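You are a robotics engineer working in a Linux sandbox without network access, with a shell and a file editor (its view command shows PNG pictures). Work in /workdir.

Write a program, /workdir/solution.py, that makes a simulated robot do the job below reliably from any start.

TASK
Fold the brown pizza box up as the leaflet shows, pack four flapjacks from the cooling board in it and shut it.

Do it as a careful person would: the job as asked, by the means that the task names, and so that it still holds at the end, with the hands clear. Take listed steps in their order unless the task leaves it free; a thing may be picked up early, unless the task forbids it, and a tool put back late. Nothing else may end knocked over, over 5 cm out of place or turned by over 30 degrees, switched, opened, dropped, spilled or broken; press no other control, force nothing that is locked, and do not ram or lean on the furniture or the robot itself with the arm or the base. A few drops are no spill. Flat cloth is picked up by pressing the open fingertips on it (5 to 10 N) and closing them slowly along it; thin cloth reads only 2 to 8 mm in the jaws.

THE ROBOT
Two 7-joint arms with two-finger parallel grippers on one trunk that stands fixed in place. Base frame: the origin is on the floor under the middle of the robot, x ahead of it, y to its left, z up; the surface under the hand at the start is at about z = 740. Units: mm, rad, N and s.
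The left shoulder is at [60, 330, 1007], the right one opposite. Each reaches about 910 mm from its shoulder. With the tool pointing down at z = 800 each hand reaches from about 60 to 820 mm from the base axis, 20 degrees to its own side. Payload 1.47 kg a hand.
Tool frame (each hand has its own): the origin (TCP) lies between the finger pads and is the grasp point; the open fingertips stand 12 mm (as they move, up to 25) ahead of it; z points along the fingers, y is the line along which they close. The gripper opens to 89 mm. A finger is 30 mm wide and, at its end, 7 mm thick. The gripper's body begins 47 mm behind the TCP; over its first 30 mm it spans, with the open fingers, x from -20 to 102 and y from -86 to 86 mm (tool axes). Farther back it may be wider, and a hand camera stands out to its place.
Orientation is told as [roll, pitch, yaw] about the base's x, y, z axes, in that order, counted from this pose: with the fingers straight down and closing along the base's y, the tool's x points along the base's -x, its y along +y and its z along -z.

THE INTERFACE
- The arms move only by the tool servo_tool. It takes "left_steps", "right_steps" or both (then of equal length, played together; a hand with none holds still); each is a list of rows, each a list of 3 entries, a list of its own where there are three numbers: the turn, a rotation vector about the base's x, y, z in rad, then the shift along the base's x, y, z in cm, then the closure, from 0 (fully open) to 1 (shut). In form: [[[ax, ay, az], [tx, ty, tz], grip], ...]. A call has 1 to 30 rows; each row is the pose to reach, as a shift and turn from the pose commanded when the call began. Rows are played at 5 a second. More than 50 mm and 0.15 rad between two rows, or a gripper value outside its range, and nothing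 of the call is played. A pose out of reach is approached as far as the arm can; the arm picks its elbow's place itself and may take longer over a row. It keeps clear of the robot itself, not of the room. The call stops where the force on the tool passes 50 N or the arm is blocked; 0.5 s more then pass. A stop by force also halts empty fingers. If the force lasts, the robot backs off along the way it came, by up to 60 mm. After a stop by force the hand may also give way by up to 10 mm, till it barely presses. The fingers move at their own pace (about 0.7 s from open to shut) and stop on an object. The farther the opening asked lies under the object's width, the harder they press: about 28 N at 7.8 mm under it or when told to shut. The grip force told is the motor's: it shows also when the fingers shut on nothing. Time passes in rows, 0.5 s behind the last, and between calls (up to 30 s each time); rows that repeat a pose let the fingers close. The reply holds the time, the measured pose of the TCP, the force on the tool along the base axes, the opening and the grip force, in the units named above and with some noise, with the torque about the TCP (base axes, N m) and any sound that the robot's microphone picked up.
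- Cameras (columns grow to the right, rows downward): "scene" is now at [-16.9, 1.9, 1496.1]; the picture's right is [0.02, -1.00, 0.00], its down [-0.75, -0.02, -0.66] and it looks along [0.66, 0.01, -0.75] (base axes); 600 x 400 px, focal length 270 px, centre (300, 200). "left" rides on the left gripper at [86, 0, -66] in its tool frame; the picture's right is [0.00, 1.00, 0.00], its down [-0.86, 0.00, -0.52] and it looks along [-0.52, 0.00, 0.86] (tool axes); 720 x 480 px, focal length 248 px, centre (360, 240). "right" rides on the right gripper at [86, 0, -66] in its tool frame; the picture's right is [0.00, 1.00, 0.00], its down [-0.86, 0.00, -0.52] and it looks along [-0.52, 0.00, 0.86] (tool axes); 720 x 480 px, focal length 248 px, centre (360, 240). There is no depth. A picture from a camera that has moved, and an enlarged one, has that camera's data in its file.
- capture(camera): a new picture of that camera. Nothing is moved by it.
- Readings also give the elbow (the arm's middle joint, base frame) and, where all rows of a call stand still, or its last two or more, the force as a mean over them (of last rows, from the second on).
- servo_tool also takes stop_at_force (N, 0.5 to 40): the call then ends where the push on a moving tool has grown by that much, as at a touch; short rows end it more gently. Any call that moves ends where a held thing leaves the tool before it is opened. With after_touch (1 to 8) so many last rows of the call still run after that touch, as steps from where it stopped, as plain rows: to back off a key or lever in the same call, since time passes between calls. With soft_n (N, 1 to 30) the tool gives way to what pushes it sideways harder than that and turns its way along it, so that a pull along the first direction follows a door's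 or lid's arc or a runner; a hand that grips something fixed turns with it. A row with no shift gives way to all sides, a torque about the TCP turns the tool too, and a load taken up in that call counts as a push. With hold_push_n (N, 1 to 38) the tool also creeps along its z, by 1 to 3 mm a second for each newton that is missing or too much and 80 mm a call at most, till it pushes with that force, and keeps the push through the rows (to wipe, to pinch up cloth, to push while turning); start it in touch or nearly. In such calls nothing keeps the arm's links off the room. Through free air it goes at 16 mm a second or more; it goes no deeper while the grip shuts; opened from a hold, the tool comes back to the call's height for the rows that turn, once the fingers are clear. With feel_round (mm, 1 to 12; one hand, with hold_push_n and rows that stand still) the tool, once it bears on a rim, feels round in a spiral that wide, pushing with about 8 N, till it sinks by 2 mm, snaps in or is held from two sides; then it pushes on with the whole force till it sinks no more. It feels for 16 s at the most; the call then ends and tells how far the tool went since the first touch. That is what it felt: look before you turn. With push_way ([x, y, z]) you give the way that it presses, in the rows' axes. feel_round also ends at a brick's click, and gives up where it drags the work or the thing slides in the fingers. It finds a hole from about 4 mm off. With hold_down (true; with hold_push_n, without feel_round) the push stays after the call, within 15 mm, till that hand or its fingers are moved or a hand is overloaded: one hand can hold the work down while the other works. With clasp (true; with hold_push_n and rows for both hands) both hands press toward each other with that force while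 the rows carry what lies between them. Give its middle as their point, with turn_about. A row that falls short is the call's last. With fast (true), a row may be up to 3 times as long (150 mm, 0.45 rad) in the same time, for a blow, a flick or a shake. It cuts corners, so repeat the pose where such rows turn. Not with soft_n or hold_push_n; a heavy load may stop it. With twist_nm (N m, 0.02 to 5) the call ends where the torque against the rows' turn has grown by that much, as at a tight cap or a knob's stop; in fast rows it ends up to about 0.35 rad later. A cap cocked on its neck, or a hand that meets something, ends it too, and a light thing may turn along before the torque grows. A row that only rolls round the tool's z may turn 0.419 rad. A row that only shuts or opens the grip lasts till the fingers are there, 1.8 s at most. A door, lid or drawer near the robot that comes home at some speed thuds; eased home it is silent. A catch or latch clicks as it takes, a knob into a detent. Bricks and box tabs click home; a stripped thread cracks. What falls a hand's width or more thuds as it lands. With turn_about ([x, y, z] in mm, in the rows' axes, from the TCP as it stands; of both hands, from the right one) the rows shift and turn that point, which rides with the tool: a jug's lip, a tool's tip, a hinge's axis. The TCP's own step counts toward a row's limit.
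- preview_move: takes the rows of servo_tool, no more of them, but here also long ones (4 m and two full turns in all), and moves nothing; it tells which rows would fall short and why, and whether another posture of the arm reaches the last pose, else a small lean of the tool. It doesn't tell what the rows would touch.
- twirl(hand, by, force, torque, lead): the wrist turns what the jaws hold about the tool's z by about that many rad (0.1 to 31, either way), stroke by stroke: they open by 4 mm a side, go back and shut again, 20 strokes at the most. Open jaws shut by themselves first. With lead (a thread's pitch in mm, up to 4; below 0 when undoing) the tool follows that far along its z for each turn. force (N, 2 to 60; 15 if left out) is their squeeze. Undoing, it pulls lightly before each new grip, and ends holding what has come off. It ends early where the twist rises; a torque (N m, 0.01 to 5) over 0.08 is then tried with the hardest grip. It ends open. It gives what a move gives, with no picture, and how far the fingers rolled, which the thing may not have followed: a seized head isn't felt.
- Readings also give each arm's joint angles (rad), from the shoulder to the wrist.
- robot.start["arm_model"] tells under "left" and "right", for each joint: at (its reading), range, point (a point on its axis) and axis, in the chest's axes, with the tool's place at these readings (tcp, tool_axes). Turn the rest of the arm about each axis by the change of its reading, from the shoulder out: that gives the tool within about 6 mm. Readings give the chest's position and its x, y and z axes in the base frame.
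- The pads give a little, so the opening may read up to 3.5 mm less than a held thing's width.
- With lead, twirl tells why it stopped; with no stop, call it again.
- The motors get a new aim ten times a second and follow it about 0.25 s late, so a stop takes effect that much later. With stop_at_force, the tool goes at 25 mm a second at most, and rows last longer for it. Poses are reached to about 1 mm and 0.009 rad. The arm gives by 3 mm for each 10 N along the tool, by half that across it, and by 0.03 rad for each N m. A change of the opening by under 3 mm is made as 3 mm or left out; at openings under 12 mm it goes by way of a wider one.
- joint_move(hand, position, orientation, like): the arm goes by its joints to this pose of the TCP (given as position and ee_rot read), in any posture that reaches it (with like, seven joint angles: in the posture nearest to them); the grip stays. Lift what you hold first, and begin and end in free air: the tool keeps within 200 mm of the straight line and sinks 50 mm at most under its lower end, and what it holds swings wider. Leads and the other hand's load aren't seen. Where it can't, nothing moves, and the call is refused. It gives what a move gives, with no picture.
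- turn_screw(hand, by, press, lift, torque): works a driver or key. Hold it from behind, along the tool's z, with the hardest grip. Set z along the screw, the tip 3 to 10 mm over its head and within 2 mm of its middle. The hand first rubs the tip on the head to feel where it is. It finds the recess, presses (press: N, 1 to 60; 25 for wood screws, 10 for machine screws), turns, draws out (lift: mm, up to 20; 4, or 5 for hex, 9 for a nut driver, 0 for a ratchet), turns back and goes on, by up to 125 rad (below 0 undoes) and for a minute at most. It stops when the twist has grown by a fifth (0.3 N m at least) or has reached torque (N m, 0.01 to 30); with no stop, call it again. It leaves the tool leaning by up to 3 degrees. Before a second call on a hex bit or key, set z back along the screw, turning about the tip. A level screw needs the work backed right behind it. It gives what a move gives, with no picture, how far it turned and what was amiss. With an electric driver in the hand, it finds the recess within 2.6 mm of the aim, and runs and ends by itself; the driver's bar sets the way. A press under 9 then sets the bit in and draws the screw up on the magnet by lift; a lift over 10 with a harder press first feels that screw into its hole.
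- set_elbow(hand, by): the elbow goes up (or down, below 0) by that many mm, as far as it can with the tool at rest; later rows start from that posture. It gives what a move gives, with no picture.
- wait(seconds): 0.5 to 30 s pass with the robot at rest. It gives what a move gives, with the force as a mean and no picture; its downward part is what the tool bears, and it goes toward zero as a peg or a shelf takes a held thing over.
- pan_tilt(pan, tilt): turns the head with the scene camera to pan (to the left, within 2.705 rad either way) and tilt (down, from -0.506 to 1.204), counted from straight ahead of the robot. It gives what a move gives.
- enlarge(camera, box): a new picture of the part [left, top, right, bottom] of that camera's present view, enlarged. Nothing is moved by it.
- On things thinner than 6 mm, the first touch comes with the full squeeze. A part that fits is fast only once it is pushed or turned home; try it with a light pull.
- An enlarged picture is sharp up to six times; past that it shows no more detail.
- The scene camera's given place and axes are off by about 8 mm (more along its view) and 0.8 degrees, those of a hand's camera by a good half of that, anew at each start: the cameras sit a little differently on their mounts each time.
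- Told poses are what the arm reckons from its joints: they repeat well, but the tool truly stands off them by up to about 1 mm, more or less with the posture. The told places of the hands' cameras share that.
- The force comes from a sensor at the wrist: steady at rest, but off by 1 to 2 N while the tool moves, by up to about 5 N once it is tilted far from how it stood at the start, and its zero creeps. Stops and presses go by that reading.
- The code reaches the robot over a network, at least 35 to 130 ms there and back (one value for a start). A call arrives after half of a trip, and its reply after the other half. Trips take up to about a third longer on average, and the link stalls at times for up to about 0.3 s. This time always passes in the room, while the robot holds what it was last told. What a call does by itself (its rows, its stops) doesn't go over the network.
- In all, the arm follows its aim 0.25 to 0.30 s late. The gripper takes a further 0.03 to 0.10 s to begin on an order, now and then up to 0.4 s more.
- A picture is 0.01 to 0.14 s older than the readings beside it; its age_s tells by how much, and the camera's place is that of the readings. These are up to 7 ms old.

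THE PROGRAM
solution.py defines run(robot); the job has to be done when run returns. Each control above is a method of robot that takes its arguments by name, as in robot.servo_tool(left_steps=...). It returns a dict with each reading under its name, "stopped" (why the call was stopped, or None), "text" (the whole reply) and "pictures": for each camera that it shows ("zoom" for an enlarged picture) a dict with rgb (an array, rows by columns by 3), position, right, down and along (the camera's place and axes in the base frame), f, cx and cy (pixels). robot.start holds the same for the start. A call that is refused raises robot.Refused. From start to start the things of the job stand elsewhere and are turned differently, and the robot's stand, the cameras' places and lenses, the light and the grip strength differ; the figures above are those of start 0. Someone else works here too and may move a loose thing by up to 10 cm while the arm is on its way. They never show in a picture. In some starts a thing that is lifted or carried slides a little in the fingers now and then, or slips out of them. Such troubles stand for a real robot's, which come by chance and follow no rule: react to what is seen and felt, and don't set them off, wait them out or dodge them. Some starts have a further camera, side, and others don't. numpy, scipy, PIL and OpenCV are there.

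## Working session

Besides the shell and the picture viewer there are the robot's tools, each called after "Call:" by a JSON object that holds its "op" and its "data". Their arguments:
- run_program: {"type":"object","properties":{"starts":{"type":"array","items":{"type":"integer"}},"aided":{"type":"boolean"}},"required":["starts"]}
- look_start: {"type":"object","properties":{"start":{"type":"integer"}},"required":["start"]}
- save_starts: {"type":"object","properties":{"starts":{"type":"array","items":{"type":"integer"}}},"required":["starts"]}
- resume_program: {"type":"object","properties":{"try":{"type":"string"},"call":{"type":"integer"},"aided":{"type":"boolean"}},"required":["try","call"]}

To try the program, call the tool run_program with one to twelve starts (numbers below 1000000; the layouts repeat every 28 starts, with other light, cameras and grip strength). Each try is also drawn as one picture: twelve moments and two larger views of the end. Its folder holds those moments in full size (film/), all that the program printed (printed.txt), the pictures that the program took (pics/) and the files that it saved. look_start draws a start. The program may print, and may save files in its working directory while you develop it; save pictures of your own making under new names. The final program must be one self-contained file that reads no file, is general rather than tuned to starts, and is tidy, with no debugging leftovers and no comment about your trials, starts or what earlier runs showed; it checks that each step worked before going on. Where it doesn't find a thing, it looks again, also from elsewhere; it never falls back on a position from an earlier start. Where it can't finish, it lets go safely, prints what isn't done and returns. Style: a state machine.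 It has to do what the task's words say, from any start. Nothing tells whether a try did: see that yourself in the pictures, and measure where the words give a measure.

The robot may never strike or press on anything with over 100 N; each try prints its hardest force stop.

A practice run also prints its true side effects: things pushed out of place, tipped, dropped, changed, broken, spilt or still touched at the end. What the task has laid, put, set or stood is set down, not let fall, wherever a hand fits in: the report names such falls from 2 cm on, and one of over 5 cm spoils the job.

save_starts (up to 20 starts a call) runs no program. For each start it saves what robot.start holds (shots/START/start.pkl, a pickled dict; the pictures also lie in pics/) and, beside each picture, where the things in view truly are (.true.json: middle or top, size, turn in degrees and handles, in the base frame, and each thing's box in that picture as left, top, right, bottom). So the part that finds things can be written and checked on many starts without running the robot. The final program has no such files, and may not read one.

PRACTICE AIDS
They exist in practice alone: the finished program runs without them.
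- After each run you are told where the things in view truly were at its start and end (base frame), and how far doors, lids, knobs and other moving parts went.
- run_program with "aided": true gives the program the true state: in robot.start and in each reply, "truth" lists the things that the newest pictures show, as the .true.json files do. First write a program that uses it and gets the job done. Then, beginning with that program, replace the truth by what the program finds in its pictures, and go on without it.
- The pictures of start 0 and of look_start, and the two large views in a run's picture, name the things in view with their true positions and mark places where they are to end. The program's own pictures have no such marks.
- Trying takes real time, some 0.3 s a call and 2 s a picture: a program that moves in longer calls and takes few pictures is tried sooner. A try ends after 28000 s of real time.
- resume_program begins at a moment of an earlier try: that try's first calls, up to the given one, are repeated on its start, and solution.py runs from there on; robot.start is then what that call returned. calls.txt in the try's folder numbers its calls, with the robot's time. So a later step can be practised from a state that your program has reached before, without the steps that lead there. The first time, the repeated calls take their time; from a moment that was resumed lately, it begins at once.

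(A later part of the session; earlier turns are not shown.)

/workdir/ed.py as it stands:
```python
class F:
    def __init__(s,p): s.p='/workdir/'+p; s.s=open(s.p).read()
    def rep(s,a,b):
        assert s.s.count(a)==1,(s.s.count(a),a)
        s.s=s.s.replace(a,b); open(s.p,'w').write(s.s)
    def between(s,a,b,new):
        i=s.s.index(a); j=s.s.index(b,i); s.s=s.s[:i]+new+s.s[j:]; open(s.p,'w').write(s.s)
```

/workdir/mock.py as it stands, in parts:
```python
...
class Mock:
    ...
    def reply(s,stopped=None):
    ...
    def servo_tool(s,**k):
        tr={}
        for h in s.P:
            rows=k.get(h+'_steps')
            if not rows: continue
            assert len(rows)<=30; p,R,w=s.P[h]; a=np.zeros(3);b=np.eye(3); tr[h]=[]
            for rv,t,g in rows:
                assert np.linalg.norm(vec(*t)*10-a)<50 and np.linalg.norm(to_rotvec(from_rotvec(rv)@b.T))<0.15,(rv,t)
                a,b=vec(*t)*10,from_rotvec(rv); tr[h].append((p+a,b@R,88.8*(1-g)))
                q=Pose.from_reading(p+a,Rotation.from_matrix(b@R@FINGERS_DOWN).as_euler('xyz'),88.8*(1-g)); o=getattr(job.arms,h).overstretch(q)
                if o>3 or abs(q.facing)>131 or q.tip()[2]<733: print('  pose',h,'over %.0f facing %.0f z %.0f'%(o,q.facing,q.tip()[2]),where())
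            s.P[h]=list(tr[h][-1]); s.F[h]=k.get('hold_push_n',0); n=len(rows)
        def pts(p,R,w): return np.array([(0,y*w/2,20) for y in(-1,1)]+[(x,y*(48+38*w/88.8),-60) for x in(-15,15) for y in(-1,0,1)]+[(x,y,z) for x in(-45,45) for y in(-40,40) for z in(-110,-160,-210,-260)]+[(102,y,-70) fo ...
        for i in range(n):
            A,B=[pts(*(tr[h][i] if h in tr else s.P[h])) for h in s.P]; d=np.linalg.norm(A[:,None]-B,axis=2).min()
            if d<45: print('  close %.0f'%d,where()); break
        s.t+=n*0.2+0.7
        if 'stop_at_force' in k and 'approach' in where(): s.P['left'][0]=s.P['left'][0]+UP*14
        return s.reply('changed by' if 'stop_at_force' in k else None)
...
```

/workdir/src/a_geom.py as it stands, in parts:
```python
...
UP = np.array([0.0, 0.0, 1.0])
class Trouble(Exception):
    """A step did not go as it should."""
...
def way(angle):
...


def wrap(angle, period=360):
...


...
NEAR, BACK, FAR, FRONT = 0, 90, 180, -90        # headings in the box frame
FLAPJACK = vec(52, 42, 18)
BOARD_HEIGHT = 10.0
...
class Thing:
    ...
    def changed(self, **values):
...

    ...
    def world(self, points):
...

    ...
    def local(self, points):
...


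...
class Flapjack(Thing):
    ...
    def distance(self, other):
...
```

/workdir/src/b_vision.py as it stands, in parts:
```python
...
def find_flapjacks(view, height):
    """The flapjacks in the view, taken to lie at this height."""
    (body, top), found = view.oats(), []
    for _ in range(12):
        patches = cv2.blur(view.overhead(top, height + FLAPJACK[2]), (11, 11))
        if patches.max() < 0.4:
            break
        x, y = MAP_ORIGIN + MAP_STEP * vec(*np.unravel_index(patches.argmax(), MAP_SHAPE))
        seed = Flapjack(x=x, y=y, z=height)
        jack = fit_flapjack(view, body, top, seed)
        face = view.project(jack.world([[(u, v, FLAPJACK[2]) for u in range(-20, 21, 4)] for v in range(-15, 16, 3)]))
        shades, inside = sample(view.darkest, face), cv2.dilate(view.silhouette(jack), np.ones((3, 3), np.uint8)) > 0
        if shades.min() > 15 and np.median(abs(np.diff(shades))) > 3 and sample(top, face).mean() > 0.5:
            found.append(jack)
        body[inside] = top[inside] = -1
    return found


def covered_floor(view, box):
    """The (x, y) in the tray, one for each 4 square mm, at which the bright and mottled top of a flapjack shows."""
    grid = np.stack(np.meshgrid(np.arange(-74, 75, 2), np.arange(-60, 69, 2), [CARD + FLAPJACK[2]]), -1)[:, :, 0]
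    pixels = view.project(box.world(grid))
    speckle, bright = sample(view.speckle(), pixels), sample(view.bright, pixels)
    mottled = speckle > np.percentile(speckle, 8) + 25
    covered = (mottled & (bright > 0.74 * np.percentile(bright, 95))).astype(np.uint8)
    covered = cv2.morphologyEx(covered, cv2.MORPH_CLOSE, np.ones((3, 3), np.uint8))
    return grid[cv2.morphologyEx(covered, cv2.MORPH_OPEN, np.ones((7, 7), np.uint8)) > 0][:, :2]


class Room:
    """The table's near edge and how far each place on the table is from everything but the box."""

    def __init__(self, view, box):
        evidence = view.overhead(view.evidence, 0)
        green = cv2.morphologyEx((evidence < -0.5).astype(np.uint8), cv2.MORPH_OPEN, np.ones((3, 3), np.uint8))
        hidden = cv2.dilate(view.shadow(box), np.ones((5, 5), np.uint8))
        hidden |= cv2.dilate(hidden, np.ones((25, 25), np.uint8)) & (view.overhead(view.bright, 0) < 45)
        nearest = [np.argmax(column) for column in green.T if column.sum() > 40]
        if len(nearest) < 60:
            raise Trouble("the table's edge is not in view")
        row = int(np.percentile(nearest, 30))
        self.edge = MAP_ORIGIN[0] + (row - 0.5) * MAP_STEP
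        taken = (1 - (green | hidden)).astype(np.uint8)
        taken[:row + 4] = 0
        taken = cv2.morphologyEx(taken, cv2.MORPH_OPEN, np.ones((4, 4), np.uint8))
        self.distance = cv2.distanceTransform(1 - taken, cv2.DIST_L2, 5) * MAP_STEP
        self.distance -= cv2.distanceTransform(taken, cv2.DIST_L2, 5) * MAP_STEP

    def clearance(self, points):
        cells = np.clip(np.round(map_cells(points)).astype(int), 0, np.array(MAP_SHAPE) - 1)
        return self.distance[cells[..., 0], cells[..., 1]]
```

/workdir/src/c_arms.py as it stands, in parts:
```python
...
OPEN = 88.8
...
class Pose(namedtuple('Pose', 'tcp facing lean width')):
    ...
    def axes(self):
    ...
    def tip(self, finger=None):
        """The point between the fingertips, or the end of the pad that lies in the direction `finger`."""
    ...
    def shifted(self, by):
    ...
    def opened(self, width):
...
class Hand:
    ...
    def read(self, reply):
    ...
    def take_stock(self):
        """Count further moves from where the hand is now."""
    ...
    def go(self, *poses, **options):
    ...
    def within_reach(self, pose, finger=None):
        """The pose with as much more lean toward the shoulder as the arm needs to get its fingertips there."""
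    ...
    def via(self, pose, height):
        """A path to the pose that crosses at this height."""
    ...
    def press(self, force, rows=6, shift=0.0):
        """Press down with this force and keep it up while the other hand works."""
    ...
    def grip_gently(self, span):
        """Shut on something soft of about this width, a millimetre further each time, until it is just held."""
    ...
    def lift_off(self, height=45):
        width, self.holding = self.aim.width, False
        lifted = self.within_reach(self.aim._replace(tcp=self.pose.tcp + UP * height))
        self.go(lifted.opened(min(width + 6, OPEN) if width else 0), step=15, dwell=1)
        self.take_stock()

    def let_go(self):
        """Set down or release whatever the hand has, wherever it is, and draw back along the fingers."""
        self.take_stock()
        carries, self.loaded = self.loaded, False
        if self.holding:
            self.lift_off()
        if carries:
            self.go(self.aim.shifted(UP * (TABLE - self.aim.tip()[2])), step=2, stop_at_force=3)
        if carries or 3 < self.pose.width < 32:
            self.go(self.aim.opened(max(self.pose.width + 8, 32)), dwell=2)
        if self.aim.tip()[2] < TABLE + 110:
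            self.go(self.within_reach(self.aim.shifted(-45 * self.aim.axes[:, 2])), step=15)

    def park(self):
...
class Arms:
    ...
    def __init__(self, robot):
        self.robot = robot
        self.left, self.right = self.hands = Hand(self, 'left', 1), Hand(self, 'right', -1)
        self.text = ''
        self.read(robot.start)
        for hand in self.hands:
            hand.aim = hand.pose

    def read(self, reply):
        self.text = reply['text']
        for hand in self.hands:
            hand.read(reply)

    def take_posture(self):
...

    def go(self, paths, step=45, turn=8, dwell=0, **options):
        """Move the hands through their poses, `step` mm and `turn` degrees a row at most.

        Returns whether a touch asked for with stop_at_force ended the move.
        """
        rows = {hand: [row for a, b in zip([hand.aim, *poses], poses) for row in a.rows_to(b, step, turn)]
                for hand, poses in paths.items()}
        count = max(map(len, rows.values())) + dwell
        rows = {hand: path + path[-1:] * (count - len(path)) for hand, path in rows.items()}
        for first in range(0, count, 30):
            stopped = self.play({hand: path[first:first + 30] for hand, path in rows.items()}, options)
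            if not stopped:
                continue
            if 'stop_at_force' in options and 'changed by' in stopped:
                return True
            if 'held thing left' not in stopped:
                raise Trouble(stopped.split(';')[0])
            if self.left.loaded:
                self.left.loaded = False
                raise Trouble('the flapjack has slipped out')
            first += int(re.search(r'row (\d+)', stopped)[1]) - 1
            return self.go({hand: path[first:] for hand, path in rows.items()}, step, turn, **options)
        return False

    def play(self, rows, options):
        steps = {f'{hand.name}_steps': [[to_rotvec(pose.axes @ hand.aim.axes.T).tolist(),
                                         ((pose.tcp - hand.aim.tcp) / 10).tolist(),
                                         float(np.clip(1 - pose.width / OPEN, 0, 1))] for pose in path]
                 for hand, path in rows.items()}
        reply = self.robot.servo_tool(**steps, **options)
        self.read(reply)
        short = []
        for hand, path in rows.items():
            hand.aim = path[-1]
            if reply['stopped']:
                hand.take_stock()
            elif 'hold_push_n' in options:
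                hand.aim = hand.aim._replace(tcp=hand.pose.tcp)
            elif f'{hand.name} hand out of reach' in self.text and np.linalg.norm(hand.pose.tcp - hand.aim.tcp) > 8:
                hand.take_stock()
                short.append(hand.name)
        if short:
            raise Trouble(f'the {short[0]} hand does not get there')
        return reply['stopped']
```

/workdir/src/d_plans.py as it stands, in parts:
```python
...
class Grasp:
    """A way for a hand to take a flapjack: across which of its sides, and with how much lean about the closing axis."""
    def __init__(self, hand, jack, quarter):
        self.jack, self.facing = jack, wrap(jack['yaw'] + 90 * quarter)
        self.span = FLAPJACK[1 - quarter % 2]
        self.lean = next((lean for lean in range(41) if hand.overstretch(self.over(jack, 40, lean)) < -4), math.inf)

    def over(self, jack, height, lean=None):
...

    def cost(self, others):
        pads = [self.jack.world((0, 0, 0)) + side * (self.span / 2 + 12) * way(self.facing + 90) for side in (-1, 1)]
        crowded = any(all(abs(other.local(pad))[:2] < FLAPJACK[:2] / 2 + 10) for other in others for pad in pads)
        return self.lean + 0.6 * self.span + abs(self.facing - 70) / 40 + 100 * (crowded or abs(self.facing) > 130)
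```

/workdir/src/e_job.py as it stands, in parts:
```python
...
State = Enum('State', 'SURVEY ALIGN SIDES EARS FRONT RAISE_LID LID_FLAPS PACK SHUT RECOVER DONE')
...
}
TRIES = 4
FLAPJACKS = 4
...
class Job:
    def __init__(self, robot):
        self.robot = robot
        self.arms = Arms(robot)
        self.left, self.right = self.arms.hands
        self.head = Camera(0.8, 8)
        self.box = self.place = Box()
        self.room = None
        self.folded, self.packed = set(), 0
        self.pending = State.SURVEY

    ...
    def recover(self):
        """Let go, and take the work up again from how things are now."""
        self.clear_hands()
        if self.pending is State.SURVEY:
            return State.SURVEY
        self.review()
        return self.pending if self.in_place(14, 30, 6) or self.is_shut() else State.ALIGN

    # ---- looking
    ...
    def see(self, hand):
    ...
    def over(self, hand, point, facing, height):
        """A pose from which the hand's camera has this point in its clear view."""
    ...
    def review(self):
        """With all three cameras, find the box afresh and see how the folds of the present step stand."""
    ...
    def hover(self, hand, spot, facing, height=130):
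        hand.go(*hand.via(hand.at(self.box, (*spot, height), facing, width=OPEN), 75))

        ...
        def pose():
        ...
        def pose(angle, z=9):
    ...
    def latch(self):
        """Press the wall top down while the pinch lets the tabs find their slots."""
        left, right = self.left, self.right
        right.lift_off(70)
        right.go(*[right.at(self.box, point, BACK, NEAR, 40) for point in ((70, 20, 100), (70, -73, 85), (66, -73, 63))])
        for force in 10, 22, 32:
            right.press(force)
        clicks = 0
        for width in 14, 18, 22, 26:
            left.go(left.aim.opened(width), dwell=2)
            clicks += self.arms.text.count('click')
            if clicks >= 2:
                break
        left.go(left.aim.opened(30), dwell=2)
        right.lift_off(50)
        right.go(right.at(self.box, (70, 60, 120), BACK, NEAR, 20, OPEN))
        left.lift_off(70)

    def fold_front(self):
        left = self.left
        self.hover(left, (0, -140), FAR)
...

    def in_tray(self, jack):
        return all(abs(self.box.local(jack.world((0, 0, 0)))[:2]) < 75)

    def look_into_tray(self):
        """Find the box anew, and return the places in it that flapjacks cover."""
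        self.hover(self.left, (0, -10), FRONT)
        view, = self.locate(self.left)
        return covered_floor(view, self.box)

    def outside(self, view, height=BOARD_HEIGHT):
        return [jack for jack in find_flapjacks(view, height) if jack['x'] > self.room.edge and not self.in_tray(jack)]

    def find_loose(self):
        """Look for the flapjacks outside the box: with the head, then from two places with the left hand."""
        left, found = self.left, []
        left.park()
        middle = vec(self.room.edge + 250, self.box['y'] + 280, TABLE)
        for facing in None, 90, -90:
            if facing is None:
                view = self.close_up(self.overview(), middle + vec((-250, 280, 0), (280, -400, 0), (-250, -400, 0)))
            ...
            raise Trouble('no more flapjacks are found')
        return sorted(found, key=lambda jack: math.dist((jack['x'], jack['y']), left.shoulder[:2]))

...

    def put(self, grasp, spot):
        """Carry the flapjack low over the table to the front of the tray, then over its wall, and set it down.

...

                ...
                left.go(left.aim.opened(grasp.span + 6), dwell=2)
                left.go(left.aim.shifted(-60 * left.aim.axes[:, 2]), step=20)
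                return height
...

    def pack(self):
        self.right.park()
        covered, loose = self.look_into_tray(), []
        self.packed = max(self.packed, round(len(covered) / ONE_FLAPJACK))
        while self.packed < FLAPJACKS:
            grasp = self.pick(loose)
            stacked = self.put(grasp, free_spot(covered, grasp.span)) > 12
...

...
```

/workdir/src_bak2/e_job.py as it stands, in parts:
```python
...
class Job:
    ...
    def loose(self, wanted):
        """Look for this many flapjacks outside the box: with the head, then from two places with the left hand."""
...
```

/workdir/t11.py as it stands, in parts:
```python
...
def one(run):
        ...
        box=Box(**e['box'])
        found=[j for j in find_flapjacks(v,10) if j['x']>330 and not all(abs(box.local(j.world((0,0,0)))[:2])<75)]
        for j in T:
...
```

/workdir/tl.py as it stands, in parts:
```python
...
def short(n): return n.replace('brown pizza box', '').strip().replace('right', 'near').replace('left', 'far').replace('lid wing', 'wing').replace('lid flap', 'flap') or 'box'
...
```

```bash
cd /workdir; grep "roll_front\|latch\|raise_front\|== fold_front\|hold_down:loc\|fold_front:loc" runs/070_start3/trace.txt | sed 's/staged\///; s/fold_front\///' | cut -c1-150 | sed -n 4,75p
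```

```text
#141 t=249 hold_down:locate (519 -71 180.0) err (0.9 -1.1 0.0) tilt 0 fside 83/78 ffear -15/-12 nfear -15/-24
== fold_front 156 t=283
#158 t=287 fold_front:locate (521 -70 180.6) err (2.2 0.2 0.6) tilt 0 nside 83/86
  159 t=289 raise_front/feel_table L* [  -0.2 -140.3    8. ] w88.8 g0 F [ 0.2 -0.  -0.2] R  [ 2.5 30.9 10.3] w52.8 g8 F [ 2.7 -0.3 30.4]
  160 t=290 raise_front/feel_table L* [   0.2 -141.2    3.9] w88.8 g0 F [ 0.2 -0.1 -0.1] R  [ 2.4 30.9 10.3] w52.8 g8 F [ 2.2 -0.2 30.3]
  161 t=292 raise_front/lean_on_edge L* [  -0.4 -132.1    4.8] w88.8 g0 F [-0.2 -4.2 -0.5] R  [ 2.5 31.  10.3] w52.8 g8 F [ 2.3 -0.  30.4]
  162 t=295 raise_front L* [  -1.  -132.     3.8] w88.8 g0 F [ 0.1 -4.7 -0.3] R  [ 2.4 31.2 10.3] w52.8 g8 F [ 2.3  0.2 30.5]
  163 t=300 raise_front L* [ -0.3 -67.8 115.4] w88.8 g0 F [-0.5 -1.3 -0.3] R  [ 2.4 31.3 10.2] w52.8 g9 F [ 2.2  0.2 30.4]
  164 t=301 raise_front L* [   0.  -150.4   93.4] w88.8 g0 F [ 0.6 -0.  -0.2] R  [ 2.4 31.3 10.3] w52.8 g8 F [ 2.2  0.5 30.5]
#165 raise_front front wall 33/30.7
  166 t=303 roll_front L* [  -0.4 -158.2   23.8] w0.0 g22 F [ 0.1  0.1 -0.5] R  [ 2.4 31.3 10.3] w52.8 g8 F [ 1.8  0.6 28.9]
  167 t=306 roll_front L* [ -0.9 -83.9  79.4] w0.0 g22 F [ 0.6 -1.5 -0.4] R  [ 2.3 31.2 10.2] w52.8 g8 F [ 2.3  0.5 28.9]
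  168 t=309 roll_front L* [ -0.5 -72.3  55.5] w45.2 g2 F [ 1.3 -3.9  3.2] R  [ 2.2 31.2 10.2] w52.8 g9 F [ 1.9  1.  28.3]
  169 t=315 roll_front L* [ -1.  -64.5  29.3] w32.0 g22 F [ 6.4 -2.7 20.3] R  [ 2.2 31.2 10.1] w52.8 g9 F [ 1.7  1.  29.4]
  170 t=317 roll_front L* [ -1.1 -72.5  17.2] w9.2 g28 F [-0.1 -0.6  2.5] R  [ 2.1 31.2 10.2] w52.8 g8 F [ 2.1 -0.2 30.2]
  171 t=319 latch/lift_off L  [ -1.5 -72.   17.1] w9.2 g28 F [ 0.9 -0.9  6.4] R* [ 6.7 35.  64.6] w56.0 g0 F [-0.1 -0.1 -0.3]
  172 t=322 latch L  [ -1.7 -72.2  16.9] w9.2 g28 F [ 0.8 -0.3  4.5] R* [ 65.6 -73.1  62.7] w0.0 g22 F [-0.7  0.1 -0.2]
  173 t=324 latch/press L  [ -1.4 -72.7  16.9] w9.2 g28 F [-0.4 -0.1  4.1] R* [ 65.3 -73.9  55.6] w0.0 g22 F [2.  0.8 9.1]
  174 t=326 latch/press L  [ -1.8 -73.1  17.2] w9.2 g28 F [-2.3  0.1  2.7] R* [ 65.1 -74.8  55.5] w0.0 g22 F [ 5.5  3.1 21.2]
  175 t=328 latch/press L  [ -2.1 -73.5  17. ] w9.2 g28 F [-3.8 -0.3  2.4] R* [ 64.7 -75.3  55.4] w0.0 g21 F [ 7.   4.9 31.6]
  176 t=330 latch L* [ -1.6 -73.6  16.9] w14.4 g1 F [ 0.2  1.6 -1. ] R  [ 64.4 -77.1  54.4] w0.0 g21 F [ 6.1  2.3 32.5]
  177 t=331 latch L* [ -2.3 -73.8  16.4] w18.4 g0 F [-0.  -0.3 -0.5] R  [ 64.  -77.2  54.4] w0.0 g22 F [ 6.4  3.2 33.1]
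  178 t=332 latch L* [ -1.8 -73.8  17. ] w22.4 g0 F [ 0.1 -0.1 -0.4] R  [ 63.3 -77.2  54.5] w0.0 g22 F [ 5.7  2.9 32.4]
  179 t=334 latch L* [ -2.  -73.7  16.8] w26.4 g0 F [-0.3 -0.4 -0.5] R  [ 63.1 -77.   54.5] w0.0 g22 F [ 4.   2.4 31.5]
  180 t=335 latch L* [ -2.6 -73.7  17.3] w30.4 g0 F [ 0.1 -0.4 -0.6] R  [ 62.8 -77.   54.5] w0.0 g22 F [ 3.5  2.1 31.4]
  181 t=336 latch/lift_off L  [ -2.8 -74.   17.8] w30.8 g0 F [-0.2  0.3  0.4] R* [ 63.4 -75.   88.9] w0.0 g22 F [-0.6  0.1 -0.6]
  182 t=338 latch L  [ -2.6 -74.2  16.7] w30.8 g1 F [-0.4 -1.  -0.6] R* [ 70.8  59.9 119.2] w88.8 g0 F [-0.4 -0.1 -0.7]
  183 t=340 latch/lift_off L* [ -2.  -74.3  85.7] w35.6 g0 F [-0.2 -0.5 -0.7] R  [ 70.1  59.9 120. ] w88.8 g0 F [-0.4 -0.3 -0.2]
#185 t=342 fold_front:locate (521 -70 180.6) err (-1.8 3.2 -0.4) tilt 0 iwall 90/69 wtop 90/40 fwall 90/52 ffear 90/85 nfear 90/86 fside 90/87
== fold_front: 198 t=370
#202 t=378 hold_down:locate (525 -66 180.4) err (1.7 6.5 -0.6) tilt 0 iwall 92/69 wtop 27/40 fside 90/87 fwall 59/52 ffear 90/85 nfear 90/86
#206 t=383 fold_front:locate (526 -66 180.9) err (2.6 6.6 -0.1) tilt 0 fside 90/87 iwall 92/69 wtop 27/40 ffear 90/85 nfear 90/86 fwall 59/52
  207 t=386 roll_front L* [   2.6 -132.9   56.4] w45.2 g0 F [-0.1  0.1 -0.8] R  [ 1.7 28.6 10. ] w53.2 g8 F [ 3.8  0.5 30.7]
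  208 t=390 roll_front L* [  2.5 -67.2  55.8] w45.6 g1 F [ 0.8 -1.6 -0.5] R  [ 1.6 28.5 10. ] w53.2 g9 F [ 3.5  0.3 31. ]
  209 t=394 roll_front L* [  2.5 -60.8  22.3] w31.6 g1 F [1.7 2.1 0. ] R  [ 1.6 28.5  9.9] w53.2 g9 F [ 3.8  0.5 31.2]
   ! 209 roll_front stopped in row 19 (left hand): the held thing left the tool; the commanded pose is now the measured one
  210 t=396 roll_front L* [ -0.3 -70.2  15.4] w17.6 g1 F [0.  1.6 0.3] R  [ 1.6 28.5  9.9] w53.2 g9 F [ 3.8  0.2 30.8]
  211 t=398 roll_front L* [  0.7 -67.2  14.9] w9.2 g28 F [-2.2 10.6 -0.8] R  [ 1.8 27.7  9.6] w53.2 g9 F [ 3.5 -1.1 31. ]
  212 t=400 latch/lift_off L  [ -0.7 -73.4  15.2] w9.2 g28 F [-0.  -0.6 -0.5] R* [ 7.4 30.6 64.2] w56.0 g0 F [ 0.1  0.3 -0.5]
  213 t=404 latch L  [ -0.7 -73.5  15.3] w9.2 g28 F [ 0.2 -0.2 -0.6] R* [ 66.1 -73.7  63.3] w0.0 g20 F [-0.5  0.2 -0.2]
  214 t=406 latch/press L  [ -1.2 -73.6  15.1] w9.2 g28 F [-3.3  0.3 -0.6] R* [ 65.4 -73.3  55.5] w0.0 g20 F [ 3.9  1.8 10.7]
  215 t=408 latch/press L  [ -1.4 -74.   15. ] w9.2 g28 F [-3.3 -1.5 -0.6] R* [ 65.1 -73.5  55.4] w0.0 g21 F [ 7.2  3.3 20.7]
  216 t=410 latch/press L  [ -1.6 -74.2  15. ] w9.2 g28 F [-3.9 -1.6 -0.6] R* [ 65.  -73.6  55.2] w0.0 g20 F [ 9.   3.3 32. ]
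  217 t=411 latch L* [ -0.1 -73.2  16.2] w14.0 g0 F [ 0.2 -0.  -0.2] R  [ 64.7 -74.1  54.6] w0.0 g21 F [ 8.6  3.4 32. ]
  218 t=413 latch L* [ -0.2 -73.   15.8] w18.0 g0 F [ 0.2 -0.2 -0.6] R  [ 64.4 -74.2  54.6] w0.0 g21 F [ 7.9  2.9 31.9]
  219 t=414 latch L* [ -0.1 -73.2  15.8] w22.0 g0 F [ 0.2 -0.7 -0.7] R  [ 64.2 -74.3  54.6] w0.0 g20 F [ 7.3  2.9 31.6]
  220 t=415 latch L* [ -0.5 -72.7  16.2] w26.0 g0 F [ 0.4 -0.5 -0.7] R  [ 63.8 -74.8  54.6] w0.0 g20 F [ 6.7  2.8 31.2]
  221 t=416 latch L* [ -0.1 -72.7  16.7] w30.0 g0 F [ 0.5 -0.7 -0.7] R  [ 63.7 -74.9  54.6] w0.0 g21 F [ 6.6  2.5 31.2]
  222 t=419 latch/lift_off L  [ -0.6 -72.9  16.4] w30.4 g1 F [-0.  -0.2  0.5] R* [ 64.8 -75.2  87.2] w0.0 g20 F [-0.4  0.3 -0.1]
  223 t=420 latch L  [ -0.6 -73.5  15.9] w30.4 g1 F [ 0.5 -0.5  0.2] R* [ 70.3  59.6 119.8] w88.8 g0 F [-0.4 -0.2 -0.3]
  224 t=422 latch/lift_off L* [ -1.5 -73.5  85.4] w35.6 g0 F [-0.  -0.4 -0.5] R  [ 70.5  60.2 120.6] w88.8 g0 F [-0.2  0.1 -0.3]
#226 t=424 fold_front:locate (526 -66 180.9) err (-0.4 3.6 -0.1) tilt 0 iwall 90/69 wtop 90/41 fwall 90/52 ffear 90/85 nfear 90/87 fside 90/87
== fold_front:: 256 t=467
#260 t=474 hold_down:locate (519 -85 180.1) err (1.8 4.7 0.1) tilt 0 iwall 96/69 wtop 23/40 fside 90/87 fwall 57/52 ffear 90/85 nfear 90/87
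#264 t=480 fold_front:locate (519 -85 180.5) err (2.3 4.9 0.5) tilt 0 fside 90/87 iwall 96/69 wtop 23/40 ffear 90/85 nfear 90/87 fwall 57/52
  265 t=482 roll_front L* [  -0.1 -159.9   24.1] w0.0 g19 F [ 0.   0.2 -0.6] R  [ 0.5 30.8 10.1] w53.2 g8 F [ 2.6 -1.4 30.5]
  266 t=485 roll_front L* [ -0.6 -84.1  79.3] w0.0 g19 F [ 0.4 -0.5 -0.5] R  [ 0.5 30.8 10.1] w53.2 g8 F [ 2.9 -1.2 29.9]
  267 t=488 roll_front L* [ -0.4 -71.3  54.5] w45.2 g1 F [ 0.8 -1.7 -0.5] R  [ 0.5 30.8 10.1] w53.2 g8 F [ 2.9 -0.8 30.8]
  268 t=493 roll_front L* [ -0.1 -70.3  15.8] w17.6 g1 F [0.2 1.8 0.7] R  [ 0.5 30.8 10.1] w53.2 g8 F [ 3.  -0.8 30.3]
  269 t=495 roll_front L* [  0.8 -68.3  15.2] w9.2 g28 F [-2.   8.1 -0.5] R  [ 0.5 30.6 10.1] w53.2 g8 F [ 3.  -1.3 30.5]
  270 t=497 latch/lift_off L  [ -0.7 -73.   15.7] w9.2 g28 F [ 0.1 -0.3 -0.4] R* [ 5.5 33.5 66.2] w56.0 g0 F [-0.1  0.1 -0.3]
  271 t=500 latch L  [ -0.8 -73.   15.8] w9.2 g28 F [-0.  -0.2 -0.5] R* [ 66.4 -73.   62.7] w0.0 g23 F [-0.1  0.4  0. ]
  272 t=502 latch/press L  [ -1.2 -73.1  15.4] w9.2 g28 F [-2.6  0.6 -0.4] R* [ 66.1 -74.1  55.1] w0.0 g23 F [2.4 0.9 9.5]
  273 t=504 latch/press L  [ -1.5 -73.8  15.2] w9.2 g28 F [-2.9 -0.9 -0.5] R* [ 65.9 -74.4  54.3] w0.0 g23 F [ 6.   3.2 21.2]
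  274 t=506 latch/press L  [ -1.9 -74.1  15.2] w9.2 g28 F [-4.  -0.9 -0.5] R* [ 65.5 -74.9  54. ] w0.0 g22 F [ 9.6  5.1 33.1]
  275 t=507 latch L* [  0.  -73.4  15.9] w14.0 g0 F [ 0.4 -0.2 -0.5] R  [ 65.  -75.5  51.9] w0.0 g22 F [ 6.6  3.7 31.8]
   ! 275 latch heard: click, click
  276 t=508 latch L* [ -0.5 -73.   17. ] w30.0 g0 F [ 0.3 -0.  -0.2] R  [ 64.5 -75.7  51.9] w0.0 g22 F [ 6.   3.2 31.2]
  277 t=510 latch/lift_off L  [ -0.9 -73.   16.7] w30.0 g0 F [ 0.1 -0.  -0.5] R* [ 64.5 -73.1  86.1] w0.0 g23 F [-0.5  0.1 -0.1]
  278 t=512 latch L  [ -0.9 -73.   16.7] w30.0 g0 F [ 0.3  0.1 -0.5] R* [ 69.7  57.9 120.3] w88.8 g0 F [ 0.   0.2 -0.4]
  279 t=514 latch/lift_off L* [ -1.5 -72.8  86.8] w36.0 g0 F [ 0.4 -0.2 -0.5] R  [ 69.8  58.  120.1] w88.8 g0 F [-0.2  0.1 -0.4]
#281 t=516 fold_front:locate (521 -83 180.3) err (0.5 0.5 -0.7) tilt 0 nbear 92/88
```

```bash
cd /workdir; for r in runs/06[5-9]_* runs/070_*; do [ -f $r/trace.txt ] && echo "$(basename $r): $(grep -h "latch" $r/trace.txt | grep -v "lift_off" | sed -n '2,9p' | sed -E 's/.*heard: (.*)/[\1]/; s/.* w([0-9.]+) g[0-9]+ F.*R[* ] \[ *([-0-9.]+) +([-0-9.]+) +([-0-9.]+) *\].*/w\1:\3,\4/' | tr '\n' ' ')"; done | cut -c1-170
```

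```text
065_start0: 
065_start19: 
065_start2: 
065_start3: 
065_start8: w9.1:-73.8,55.2 w9.1:-73.9,55.1 w9.1:-74.3,55. w14.4:-76.,53.6 [click, click] w30.4:-75.9,53.5 w30.4:59.5,119.8 
066_start0: w9.2:-72.9,54.7 w9.2:-73.5,53.9 w9.2:-74.,53.6 w14.4:-75.7,52.4 [click, click] w30.4:-76.6,52.2 w30.4:60.2,118.5 
066_start19: w9.2:-73.5,54.1 w9.2:-73.7,53.9 w9.2:-73.9,53.5 w14.4:-75.4,52. [click, click] w30.4:-76.8,51.9 w30.4:59.7,118.9 
066_start2: w9.3:-73.3,54.2 w9.3:-73.4,53.4 w9.3:-73.8,53.1 w14.5:-75.4,51.9 [click, click] w30.4:-75.9,51.7 w30.4:60.1,119.7 
066_start3: 
066_start8: w9.1:-72.5,54. w9.1:-73.5,53.3 w9.5:-73.9,53. w14.4:-76.3,51.9 [click, click] w30.4:-76.2,51.9 w30.4:60.6,119.3 
067_start0: 
068_start0: w9.2:-74.,54.5 w9.2:-74.6,54. w9.2:-75.1,53.6 w14.4:-76.3,52.3 [click, click] w30.4:-76.7,52.3 w30.4:59.2,119.6 
068_start17: w9.2:-73.1,56.5 w9.2:-73.9,55. w9.6:-74.8,54.4 w14.8:-76.3,52.9 [click, click] w30.0:-76.9,52.6 w30.0:60.,119.5 
068_start19: w9.2:-73.5,55.5 w9.2:-74.1,54.4 w9.6:-74.7,53. w14.8:-75.5,52.2 [click, click] w30.0:-76.1,52.2 w30.0:59.6,121. 
068_start2: w9.3:-73.9,57.4 w9.3:-74.1,55.6 w9.6:-74.1,54.4 [click, click] w13.6:-74.4,53.9 w17.7:-74.4,53.9 w21.5:-74.5,54. w25.5:-74.6,54. 
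068_start3: 
068_start8: w9.1:-73.4,58. w9.1:-73.4,56.1 w9.5:-73.6,55.2 w14.4:-73.8,54. [click, click] w30.4:-73.7,54. w30.4:60.,119.4 
069_start12: 
069_start17: 
069_start19: 
069_start2: w9.3:-72.8,54. w9.3:-73.1,53.3 w9.6:-73.6,52.9 w14.5:-76.4,51.7 [click, click] w29.6:-76.8,51.7 w29.6:61.,119.6 
069_start24: w9.2:-73.7,54.8 w9.2:-74.1,54. w9.6:-74.6,53.7 w14.4:-76.1,52. [click, click] w29.6:-77.4,52.1 w29.6:59.4,119.3 
069_start3: 
069_start6: 
069_start8: w9.1:-73.1,54.3 w9.1:-73.8,53.7 w9.1:-74.4,53.5 w14.4:-76.,52.4 [click, click] w30.4:-76.4,52.4 w30.4:60.3,119.7 
070_start1: w9.2:-73.2,54.2 w9.2:-73.6,53.6 w9.7:-73.8,53.2 w14.3:-73.6,52.1 [click, click] w30.4:-73.7,52.1 w30.4:60.3,119.8 
070_start12: w9.2:-72.7,54.8 w9.2:-72.9,54.6 w9.2:-73.,54.5 w14.4:-73.1,53.2 [click, click] w30.4:-73.1,53.2 w30.4:58.5,120.4 
070_start17: w9.2:-73.3,54.8 w9.2:-74.1,54.2 w9.2:-74.4,53.9 w14.4:-75.7,52. [click, click] w30.3:-75.9,52. w30.3:60.4,118.8 
070_start18: w9.2:-73.8,55.5 w9.2:-74.5,54.8 w9.2:-75.1,54.6 w13.9:-75.1,52.4 [click, click] w29.9:-75.3,52.5 w29.9:59.,119.6 
070_start19: w9.2:-74.4,54.3 w9.2:-74.5,53.7 w9.2:-74.7,53.2 w14.4:-76.4,51.9 [click, click] w30.4:-76.5,51.9 w30.4:59.4,119.3 
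070_start22: w9.2:-73.,54.9 w9.2:-73.5,54.2 w9.2:-73.7,53.7 w14.4:-73.5,52.3 [click, click] w30.4:-73.7,52.3 w30.4:59.6,120.2 
070_start24: w9.2:-73.3,54.7 w9.2:-73.6,53.8 w9.6:-74.1,53.4 w14.8:-75.1,52. [click, click] w29.6:-76.2,51.9 w29.6:60.2,119.2 
070_start26: w9.2:-73.5,54. w9.6:-73.4,53.3 w9.6:-73.6,52.4 [click, click] w13.6:-73.8,52. w17.6:-73.8,52. w21.6:-73.9,52. w25.6:-73.9,51.9 
070_start3: w9.2:-73.9,55.6 w9.2:-74.8,55.5 w9.2:-75.3,55.4 w14.4:-77.1,54.4 w18.4:-77.2,54.4 w22.4:-77.2,54.5 w26.4:-77.,54.5 w30.4:-77.,54.5 
070_start5: w9.4:-73.7,52.9 w9.4:-73.8,52.4 w9.4:-74.,52. w14.4:-74.4,50.9 [click, click] w30.2:-74.5,50.9 w30.2:59.5,119.9 
070_start6: w9.2:-72.9,53.9 w9.2:-73.,53.5 w9.5:-72.9,52.4 [click, click] w13.6:-72.9,51.9 w17.7:-73.,51.9 w21.8:-73.1,51.9 w25.5:-73.2,51.9 
070_start7: w9.2:-73.2,54.6 w9.2:-73.1,54.1 w9.5:-72.9,53.2 [click, click] w13.6:-72.7,52.6 w17.7:-72.6,52.5 w21.6:-72.7,52.5 w25.7:-72.7,52.4 
```

```bash
cd /workdir; for s in 26 3; do echo "-- $s"; grep "fold_up\|check near side\|check far side" runs/070_start$s/trace.txt | sed -E 's/staged\///; s/fold_sides\///; s/ L  \[.*R\*/ R/; s/ L  \[.*R /R/' | cut -c1-120 | sed -n '14,42p'; done
```

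```text
-- 26
  90 t=126 fold_up/feel_table R [94.  34.6  7.3] w88.8 g0 F [-0.2  0.4  0.3]
  91 t=127 fold_up/feel_table R [94.1 34.2  2.2] w88.8 g0 F [-0.5  0.2  0.4]
  92 t=130 fold_up/lean_on_edge R [81.4 35.6  1.6] w89.2 g0 F [11.3  2.8  1.2]
  93 t=132 fold_up R [63.6 35.2 28.5] w88.8 g0 F [-0.4  0.2  0.3]
  94 t=134 fold_up R [90.3 35.2  4.5] w88.8 g0 F [-0.6  0.1  0.4]
  95 t=136 fold_up R [60.4 35.4 45. ] w88.8 g0 F [-0.4  0.4  0.3]
  96 t=140 fold_up R [ 3.1 35.3 23.5] w88.8 g0 F [-0.6  0.3  0.5]
  97 t=141 fold_up R [ 4.2 35.1 23.3] w88.8 g0 F [-0.4  0.1  0.6]
  98 t=142 fold_up R [ 4.2 35.1 23.3] w88.8 g0 F [-0.4  0.2  0.7]
  99 t=149 fold_up R [ 4.2 35.1 23.3] w88.8 g0 F [-0.3  0.2  0.7]
  100 t=150 fold_up R [ 4.2 35.1 23.3] w88.8 g0 F [-0.3  0.2  0.7]
  101 t=153 fold_up R [60.6 35.7 77.3] w88.8 g0 F [-0.2  0.2  0.6]
#103 check near side 45/6.1
  126 t=196 fold_up/feel_table R [94.3 33.9  8.2] w88.8 g0 F [-0.8 -0.3  0.3]
  127 t=198 fold_up/feel_table R [94.6 33.8  2.4] w88.8 g0 F [-0.6  0.1  0.3]
  128 t=200 fold_up/lean_on_edge R [81.  36.1  2.5] w89.2 g0 F [10.8  2.   1.1]
  129 t=203 fold_up R [68.8 35.7 28.1] w89.2 g0 F [10.7  3.6  4.7]
  130 t=205 fold_up R [90.7 35.6  4.4] w88.8 g0 F [-0.4 -0.1  0.6]
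  131 t=207 fold_up R [62.8 35.5 44.3] w88.8 g0 F [ 3.1 -0.5 -1.7]
  132 t=211 fold_up R [ 4.4 35.3 27.3] w89.2 g0 F [4.3 1.5 8.4]
  133 t=212 fold_up R [ 3.2 35.3 24.9] w89.2 g0 F [ 4.5  2.7 11.7]
  134 t=213 fold_up R [ 3.9 35.2 23.2] w89.6 g1 F [ 5.   2.9 11.4]
  135 t=220 fold_up R [ 4.  35.2 22.5] w89.6 g1 F [ 4.4  2.5 10.5]
  136 t=220 fold_up R [ 4.  35.2 22.5] w89.6 g2 F [ 4.4  2.6 10.3]
  137 t=223 fold_up R [62.  35.5 77.3] w88.8 g0 F [-0.1  0.   0.5]
#139 check near side 91/86.9
  246 t=438 fold_lid_flaps/fold_up/feel_table R [-81.5 221.2   8.4] w88.4 g0 F [ 0.9 -0.4  0.3]
  247 t=439 fold_lid_flaps/fold_up/feel_table R [-81.6 221.4   2.3] w88.4 g0 F [0.9 0.1 1. ]
  248 t=442 fold_lid_flaps/fold_up/lean_on_edge R [-70.8 224.    7.9] w89.2 g1 F [-15.    0.3  -0.1]
-- 3
  74 t=112 fold_up/feel_table R [92.3 34.9  7.8] w88.8 g0 F [-0.3 -0.  -0.8]
  75 t=113 fold_up/feel_table R [93.2 34.5  0.5] w88.8 g0 F [ 0.1 -0.2  0.4]
  76 t=115 fold_up/lean_on_edge R [82.6 36.5  0. ] w89.6 g2 F [11.5  1.8  0.4]
  77 t=118 fold_up R [71.1 36.7 24.7] w89.2 g1 F [12.5  4.   2.5]
  78 t=120 fold_up R [91.1 35.4  2.4] w88.8 g0 F [-0.4 -0.  -0.2]
  79 t=122 fold_up R [61.2 35.4 42.7] w88.8 g0 F [-0.4 -0.1 -0.4]
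  80 t=126 fold_up R [ 3.5 35.4 21.5] w88.8 g0 F [ 0.  -0.2 -0.1]
  81 t=127 fold_up R [ 3.5 35.4 21.6] w88.8 g0 F [ 0.1 -0.2 -0.1]
  82 t=128 fold_up R [ 3.6 35.4 21.6] w88.8 g0 F [-0.3 -0.2  0. ]
  83 t=135 fold_up R [ 3.5 35.4 21.6] w88.8 g0 F [-0.4 -0.2 -0.1]
  84 t=136 fold_up R [ 3.6 35.4 21.6] w88.8 g0 F [-0.2 -0.1  0.1]
  85 t=138 fold_up R [62.2 36.1 75.4] w88.8 g0 F [-0.1 -0.  -0.6]
#87 check near side 43/12.8
  110 t=182 fold_up/feel_table R [95.5 35.3  8.7] w88.8 g0 F [-0.2  0.3  0. ]
  111 t=184 fold_up/feel_table R [94.5 35.5  0.2] w88.8 g0 F [-0.   0.3  1.9]
  112 t=186 fold_up/lean_on_edge R [83.1 35.2  1.2] w89.2 g1 F [10.2  1.6  1.4]
  113 t=189 fold_up R [68.  35.5 25.5] w89.2 g0 F [7.3 2.  2.3]
  114 t=191 fold_up R [91.4 35.8  5.2] w88.8 g0 F [-0.3 -0.4  0. ]
  115 t=193 fold_up R [63.2 35.5 45. ] w88.8 g1 F [ 2.4  0.  -2.8]
  116 t=197 fold_up R [ 5.8 35.2 27.7] w89.2 g0 F [4.7 2.8 7.8]
  117 t=198 fold_up R [ 3.9 35.2 24.7] w89.2 g0 F [ 5.8  3.6 11.7]
  118 t=199 fold_up R [ 3.2 35.1 23.2] w89.2 g1 F [ 5.2  3.8 12.3]
  119 t=206 fold_up R [ 3.1 34.9 21.4] w89.2 g1 F [2.9 1.6 8. ]
  120 t=207 fold_up R [ 3.1 34.9 21.3] w89.2 g1 F [3.2 1.5 8. ]
  121 t=209 fold_up R [63.1 36.  78.1] w88.8 g0 F [-0.2 -0.1 -0.5]
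#123 check near side 88/89.6
  324 t=596 fold_lid_flaps/fold_up/feel_table R [-79.6 221.1   8. ] w88.8 g0 F [-0.3  0.  -0.1]
  325 t=598 fold_lid_flaps/fold_up/feel_table R [-79.7 220.8   2.4] w88.8 g0 F [0.6 0.4 1.7]
  326 t=600 fold_lid_flaps/fold_up/lean_on_edge R [-70.  223.4   8.2] w89.2 g0 F [-13.2   0.8  -1.2]
```

```bash
cd /workdir; cat > /tmp/e.py <<'E'
exec(open('/workdir/ed.py').read())
f=F('src/d_plans.py')
f.s=f.s[:f.s.index('    def cost(self, others):')]+'''    def crowding(self, jacks):
        """From 0 to 1, how much other flapjacks are in the way of the open fingers."""
        middle, along, across = self.jack.world((0, 0, 0)), way(self.facing), way(self.facing + 90)
        corners = [middle + u * along + side * (self.span / 2 + v) * across
                   for u in (-15, 0, 15) for v in (8, 17) for side in (-1, 1)]
        gaps = [(abs(jack.local(corners)) - FLAPJACK / 2)[:, :2].max(1).min()
                for jack in jacks if jack.distance(self.jack) > 30]
        return np.clip(1 - min(gaps, default=5) / 5, 0, 1)

    def cost(self, jacks, failed):
        """Far flapjacks go first, while the tray has room for a leaning hand."""
        repeats = sum(other.jack.distance(self.jack) < 20 and other.span == self.span for other in failed)
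        return (self.lean + 0.6 * self.span + abs(self.facing - 70) / 40 - 0.5 * self.distance
                + 100 * self.crowding(jacks) + 60 * repeats + 400 * (abs(self.facing) > 130))
'''
f.rep('''        self.span = FLAPJACK[1 - quarter % 2]
''','''        self.span = FLAPJACK[1 - quarter % 2]
        self.distance = math.dist((jack['x'], jack['y']), hand.shoulder[:2])
''')
f=F('src/c_arms.py')
f.rep('''        self.text = ''
''','''        self.clicks = 0
''')
f.rep('''        self.text = reply['text']
''','''        self.clicks += reply['text'].count('click')
''')
f.rep("def go(self, paths, step=45, turn=8, dwell=0, **options):","def go(self, paths, step=45, turn=8, dwell=0, slack=8, **options):")
f.rep('''a row at most.

        Returns''','''a row at most.

        A hand may end `slack` mm short of its pose. Returns''')
f.rep("for hand, path in rows.items()}, options)","for hand, path in rows.items()}, slack, options)")
f.rep("for hand, path in rows.items()}, step, turn, **options)","for hand, path in rows.items()}, step, turn, 0, slack, **options)")
f.rep("def play(self, rows, options):","def play(self, rows, slack, options):")
f.rep('''            elif f'{hand.name} hand out of reach' in self.text and np.linalg.norm(hand.pose.tcp - hand.aim.tcp) > 8:
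                hand.take_stock()
                short.append(hand.name)
''','''            elif f'{hand.name} hand out of reach' in reply['text']:
                if np.linalg.norm(hand.pose.tcp - hand.aim.tcp) > slack:
                    short.append(hand.name)
                if np.linalg.norm(hand.pose.tcp - hand.aim.tcp) > 8:
                    hand.take_stock()
''')
f.rep("else 0), step=15, dwell=1)","else 0), step=15, dwell=1, slack=20)")
f.rep('''            self.go(self.within_reach(self.aim.shifted(-45 * self.aim.axes[:, 2])), step=15)
''','''            self.draw_back(45)

    def draw_back(self, by):
        self.go(self.within_reach(self.aim.shifted(-by * self.aim.axes[:, 2])), step=20, slack=20)
''')
f=F('src/e_job.py')
f.rep("TRIES = 4","TRIES = 5")
f.rep('''        self.folded, self.packed = set(), 0
''','''        self.folded, self.loose, self.packed = set(), [], 0
''')
f.rep('''            return State.SURVEY
        self.review()
''','''            return State.SURVEY
        self.arms.take_posture()
        self.review()
''')
f.rep("facing, width=OPEN), 75))","facing, width=OPEN), 75), slack=30)")
f.between("        for force in 10, 22, 32:","        left.go(left.aim.opened(30), dwell=2)\n        right.lift_off(50)",'''        home = self.arms.clicks + 2
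        for force in 10, 22, 32:
            right.press(force)
        for width in (14, 18, 0) * 3:
            if self.arms.clicks < home:
                left.go(left.aim.opened(width), dwell=3)
''')
f.rep('''        left.lift_off(70)

    def fold_front''','''        left.lift_off(70)
        self.hover(left, (0, -220), FAR)

    def fold_front''')
f.between("    def in_tray(self, jack):","    def look_into_tray",'''    def on_box(self, jack):
        x, y, _ = self.box.local(jack.world((0, 0, 0)))
        return abs(x) < 90 and -85 < y < 320

''')
f.rep("not self.in_tray(jack)","not self.on_box(jack)")
f.between("        return sorted(found, key=lambda jack: math.dist(","    def put(self",'''        return found

    def follow(self, jack):
        """Update what is known of the loose flapjacks from the left hand's view; returns the one nearest to this."""
        seen = self.outside(self.see(self.left), jack['z'])
        self.loose = seen + [known for known in self.loose if all(known.distance(other) > 30 for other in [jack, *seen])]
        return min(seen, key=jack.distance, default=None)

    def approach(self, grasp):
        """Bring the open fingers over the flapjack; returns where it is then seen, or None if it lies otherwise."""
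        left, jack, crowding = self.left, grasp.jack, grasp.crowding(self.loose)
        left.go(*left.via(left.within_reach(grasp.over(jack, 85)), 100))
        for height, period, shift, turn in (85, 180, 14, 20), (34, 90, 5, 8):
            left.go(left.within_reach(grasp.over(jack, height)), step=20)
            seen = self.follow(jack)
            if not seen or seen.distance(jack) > shift or abs(wrap(seen['yaw'] - jack['yaw'], period)) > turn:
                return None
            if grasp.crowding(self.loose) > crowding + 0.6:
                return None
            jack = seen.changed(yaw=jack['yaw'] + wrap(seen['yaw'] - jack['yaw'], period))
        return jack

    def take(self, grasp, jack):
        """Feel for what the flapjack lies on, grip it gently just over that and lift it; returns whether it comes."""
        left = self.left
        left.go(grasp.over(jack, 24), grasp.over(jack, -jack['z'] - 4), step=2.5, stop_at_force=3)
        ground = left.pose.tip()[2] - grasp.over(jack, 0).tip()[2] + jack['z']
        self.loose = [other for other in self.loose if other.distance(jack) > 30]
        if abs(ground - jack['z']) < 5:
            left.go(left.aim._replace(tcp=left.pose.tcp + 3 * UP))
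            left.grip_gently(grasp.span)
        if not left.loaded:
            left.go(left.aim.opened(grasp.span + 16), dwell=2)
            self.loose.append(jack.changed(z=0.0 if ground < 5 else BOARD_HEIGHT))
        left.go(left.within_reach(left.aim.shifted(UP * 28)), step=10)
        return left.loaded

    def pick(self):
        """Take up the loose flapjack that is best to take next, and return the grasp."""
        failed = []
        for _ in range(12):
            self.loose = self.loose or self.find_loose()
            grasp = min((Grasp(self.left, jack, quarter) for jack in self.loose for quarter in range(4)),
                        key=lambda option: option.cost(self.loose, failed))
            if grasp.lean == math.inf:
                raise Trouble('no flapjack is within reach')
            if jack := self.approach(grasp):
                if self.take(grasp, jack):
                    return grasp
                failed.append(grasp)
        raise Trouble('the fingers do not get hold of a flapjack')

''')
f.rep("left.go(left.aim.shifted(-60 * left.aim.axes[:, 2]), step=20)","left.draw_back(60)")
f.rep("covered, loose = self.look_into_tray(), []","covered, self.loose = self.look_into_tray(), []")
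f.rep("self.pick(loose)","self.pick()")
E
python3 /tmp/e.py; grep -n "arms.text\|in_tray" src/* dev/r4.py; python3 mock.py 0 3 7 18 19 2>&1 | grep -v "close\|z 7" | cut -c1-150
```

```text
While packing the four flapjacks: the fingers do not get hold of a flapjack.
0 t=614 526.5 -60.0
While packing the four flapjacks: the fingers do not get hold of a flapjack.
3 t=588 508.5 40.0
While packing the four flapjacks: the fingers do not get hold of a flapjack.
7 t=590 505 -140
While packing the four flapjacks: the fingers do not get hold of a flapjack.
18 t=585 561.5 -60.0
While packing the four flapjacks: the fingers do not get hold of a flapjack.
19 t=593 510.5 -60.0
```

```bash
cd /workdir; sed -i "s/'approach' in where()/'take:' in where()/" mock.py; cat > /tmp/e.py <<'E'
exec(open('/workdir/ed.py').read())
f=F('src/d_plans.py')
f.rep('''        repeats = sum(other.jack.distance(self.jack) < 20 and other.span == self.span for other in failed)
''','''        repeats = sum(other.jack.distance(self.jack) < 20 and (other.jack['z'], other.span) == (self.jack['z'], self.span)
                      for other in failed)
''')
E
python3 /tmp/e.py; python3 mock.py 0 3 7 18 19 2>&1 | grep -v "close\|z 7" | cut -c1-150; sed -i 's/not all(abs(box.local(j.world((0,0,0)))\[:2\])<75)/not (lambda p:abs(p[0])<90 and -85<p[1]<320)(box.local(j.world((0,0,0))))/' t11.py;  python3 t11.py $(ls -d runs/06[689]_* | xargs -n1 basename) 2>&1 | cut -c1-900
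```

```text
  put [-30  32] 42.0 0 88
  put [30 32] 42.0 0 95
  put [-30 -28] 42.0 0 85
  put [ 30 -28] 42.0 0 92
The box is folded, packed and shut.
0 t=602 526.5 -60.0
  put [-36  32] 52.0 29 1
  put [34 32] 52.0 12 8
  put [-30 -28] 42.0 0 88
  put [ 30 -28] 42.0 0 95
The box is folded, packed and shut.
3 t=584 508.5 40.0
  put [-30  32] 42.0 0 -31
  put [30 32] 42.0 0 -25
  put [-30 -28] 42.0 0 -29
  put [ 30 -28] 42.0 0 -21
The box is folded, packed and shut.
7 t=598 505 -140
  put [-36  32] 52.0 9 -31
  put [30 32] 42.0 0 66
  put [-30 -28] 42.0 0 56
  put [ 30 -28] 42.0 0 63
The box is folded, packed and shut.
18 t=587 561.5 -60.0
  put [-36  32] 52.0 10 -6
  put [30 32] 42.0 0 92
  put [-30 -28] 42.0 0 82
  put [ 30 -28] 42.0 0 88
The box is folded, packed and shut.
19 t=582 510.5 -60.0
scene 0 54 / 54 err [2.1 6.6 9. ] yaw [1. 3. 7.]
hand 0 63 / 69 err [ 4.1  9.6 11.4] yaw [ 5.5 76.3 90. ]
hand 0.55 66 / 67 err [ 2.6  6.1 10.4] yaw [ 2.5 49.2 88. ]
hand 0.8 39 / 41 err [1.8 2.8 3.4] yaw [1. 6. 9.]
hand 1.1 84 / 85 err [1.5 2.6 4.1] yaw [0.5 1.  3. ]
hand 1.8 37 / 37 err [1.8 2.7 4. ] yaw [0.5 1.  2. ]
missed {('068_start19', 284): 1, ('068_start19', 286): 1, ('069_start24', 262): 1}
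false [('start24', 381, 'pa', 476, 64), ('start24', 384, 'pa', 482, 71), ('start24', 386, 'pa', 482, 71), ('start24', 391, 'pa', 483, 70), ('start24', 393, 'pa', 485, 72), ('start24', 419, 'pa', 479, 68), ('start24', 422, 'pa', 488, 74), ('start24', 424, 'pa', 487, 76), ('start24', 429, 'pa', 488, 74), ('start24', 431, 'pa', 490, 76), ('start24', 438, 'pa', 488, 75), ('start24', 440, 'pa', 490, 76), ('start24', 447, 'pa', 490, 74), ('start24', 449, 'pa', 489, 77)]
```

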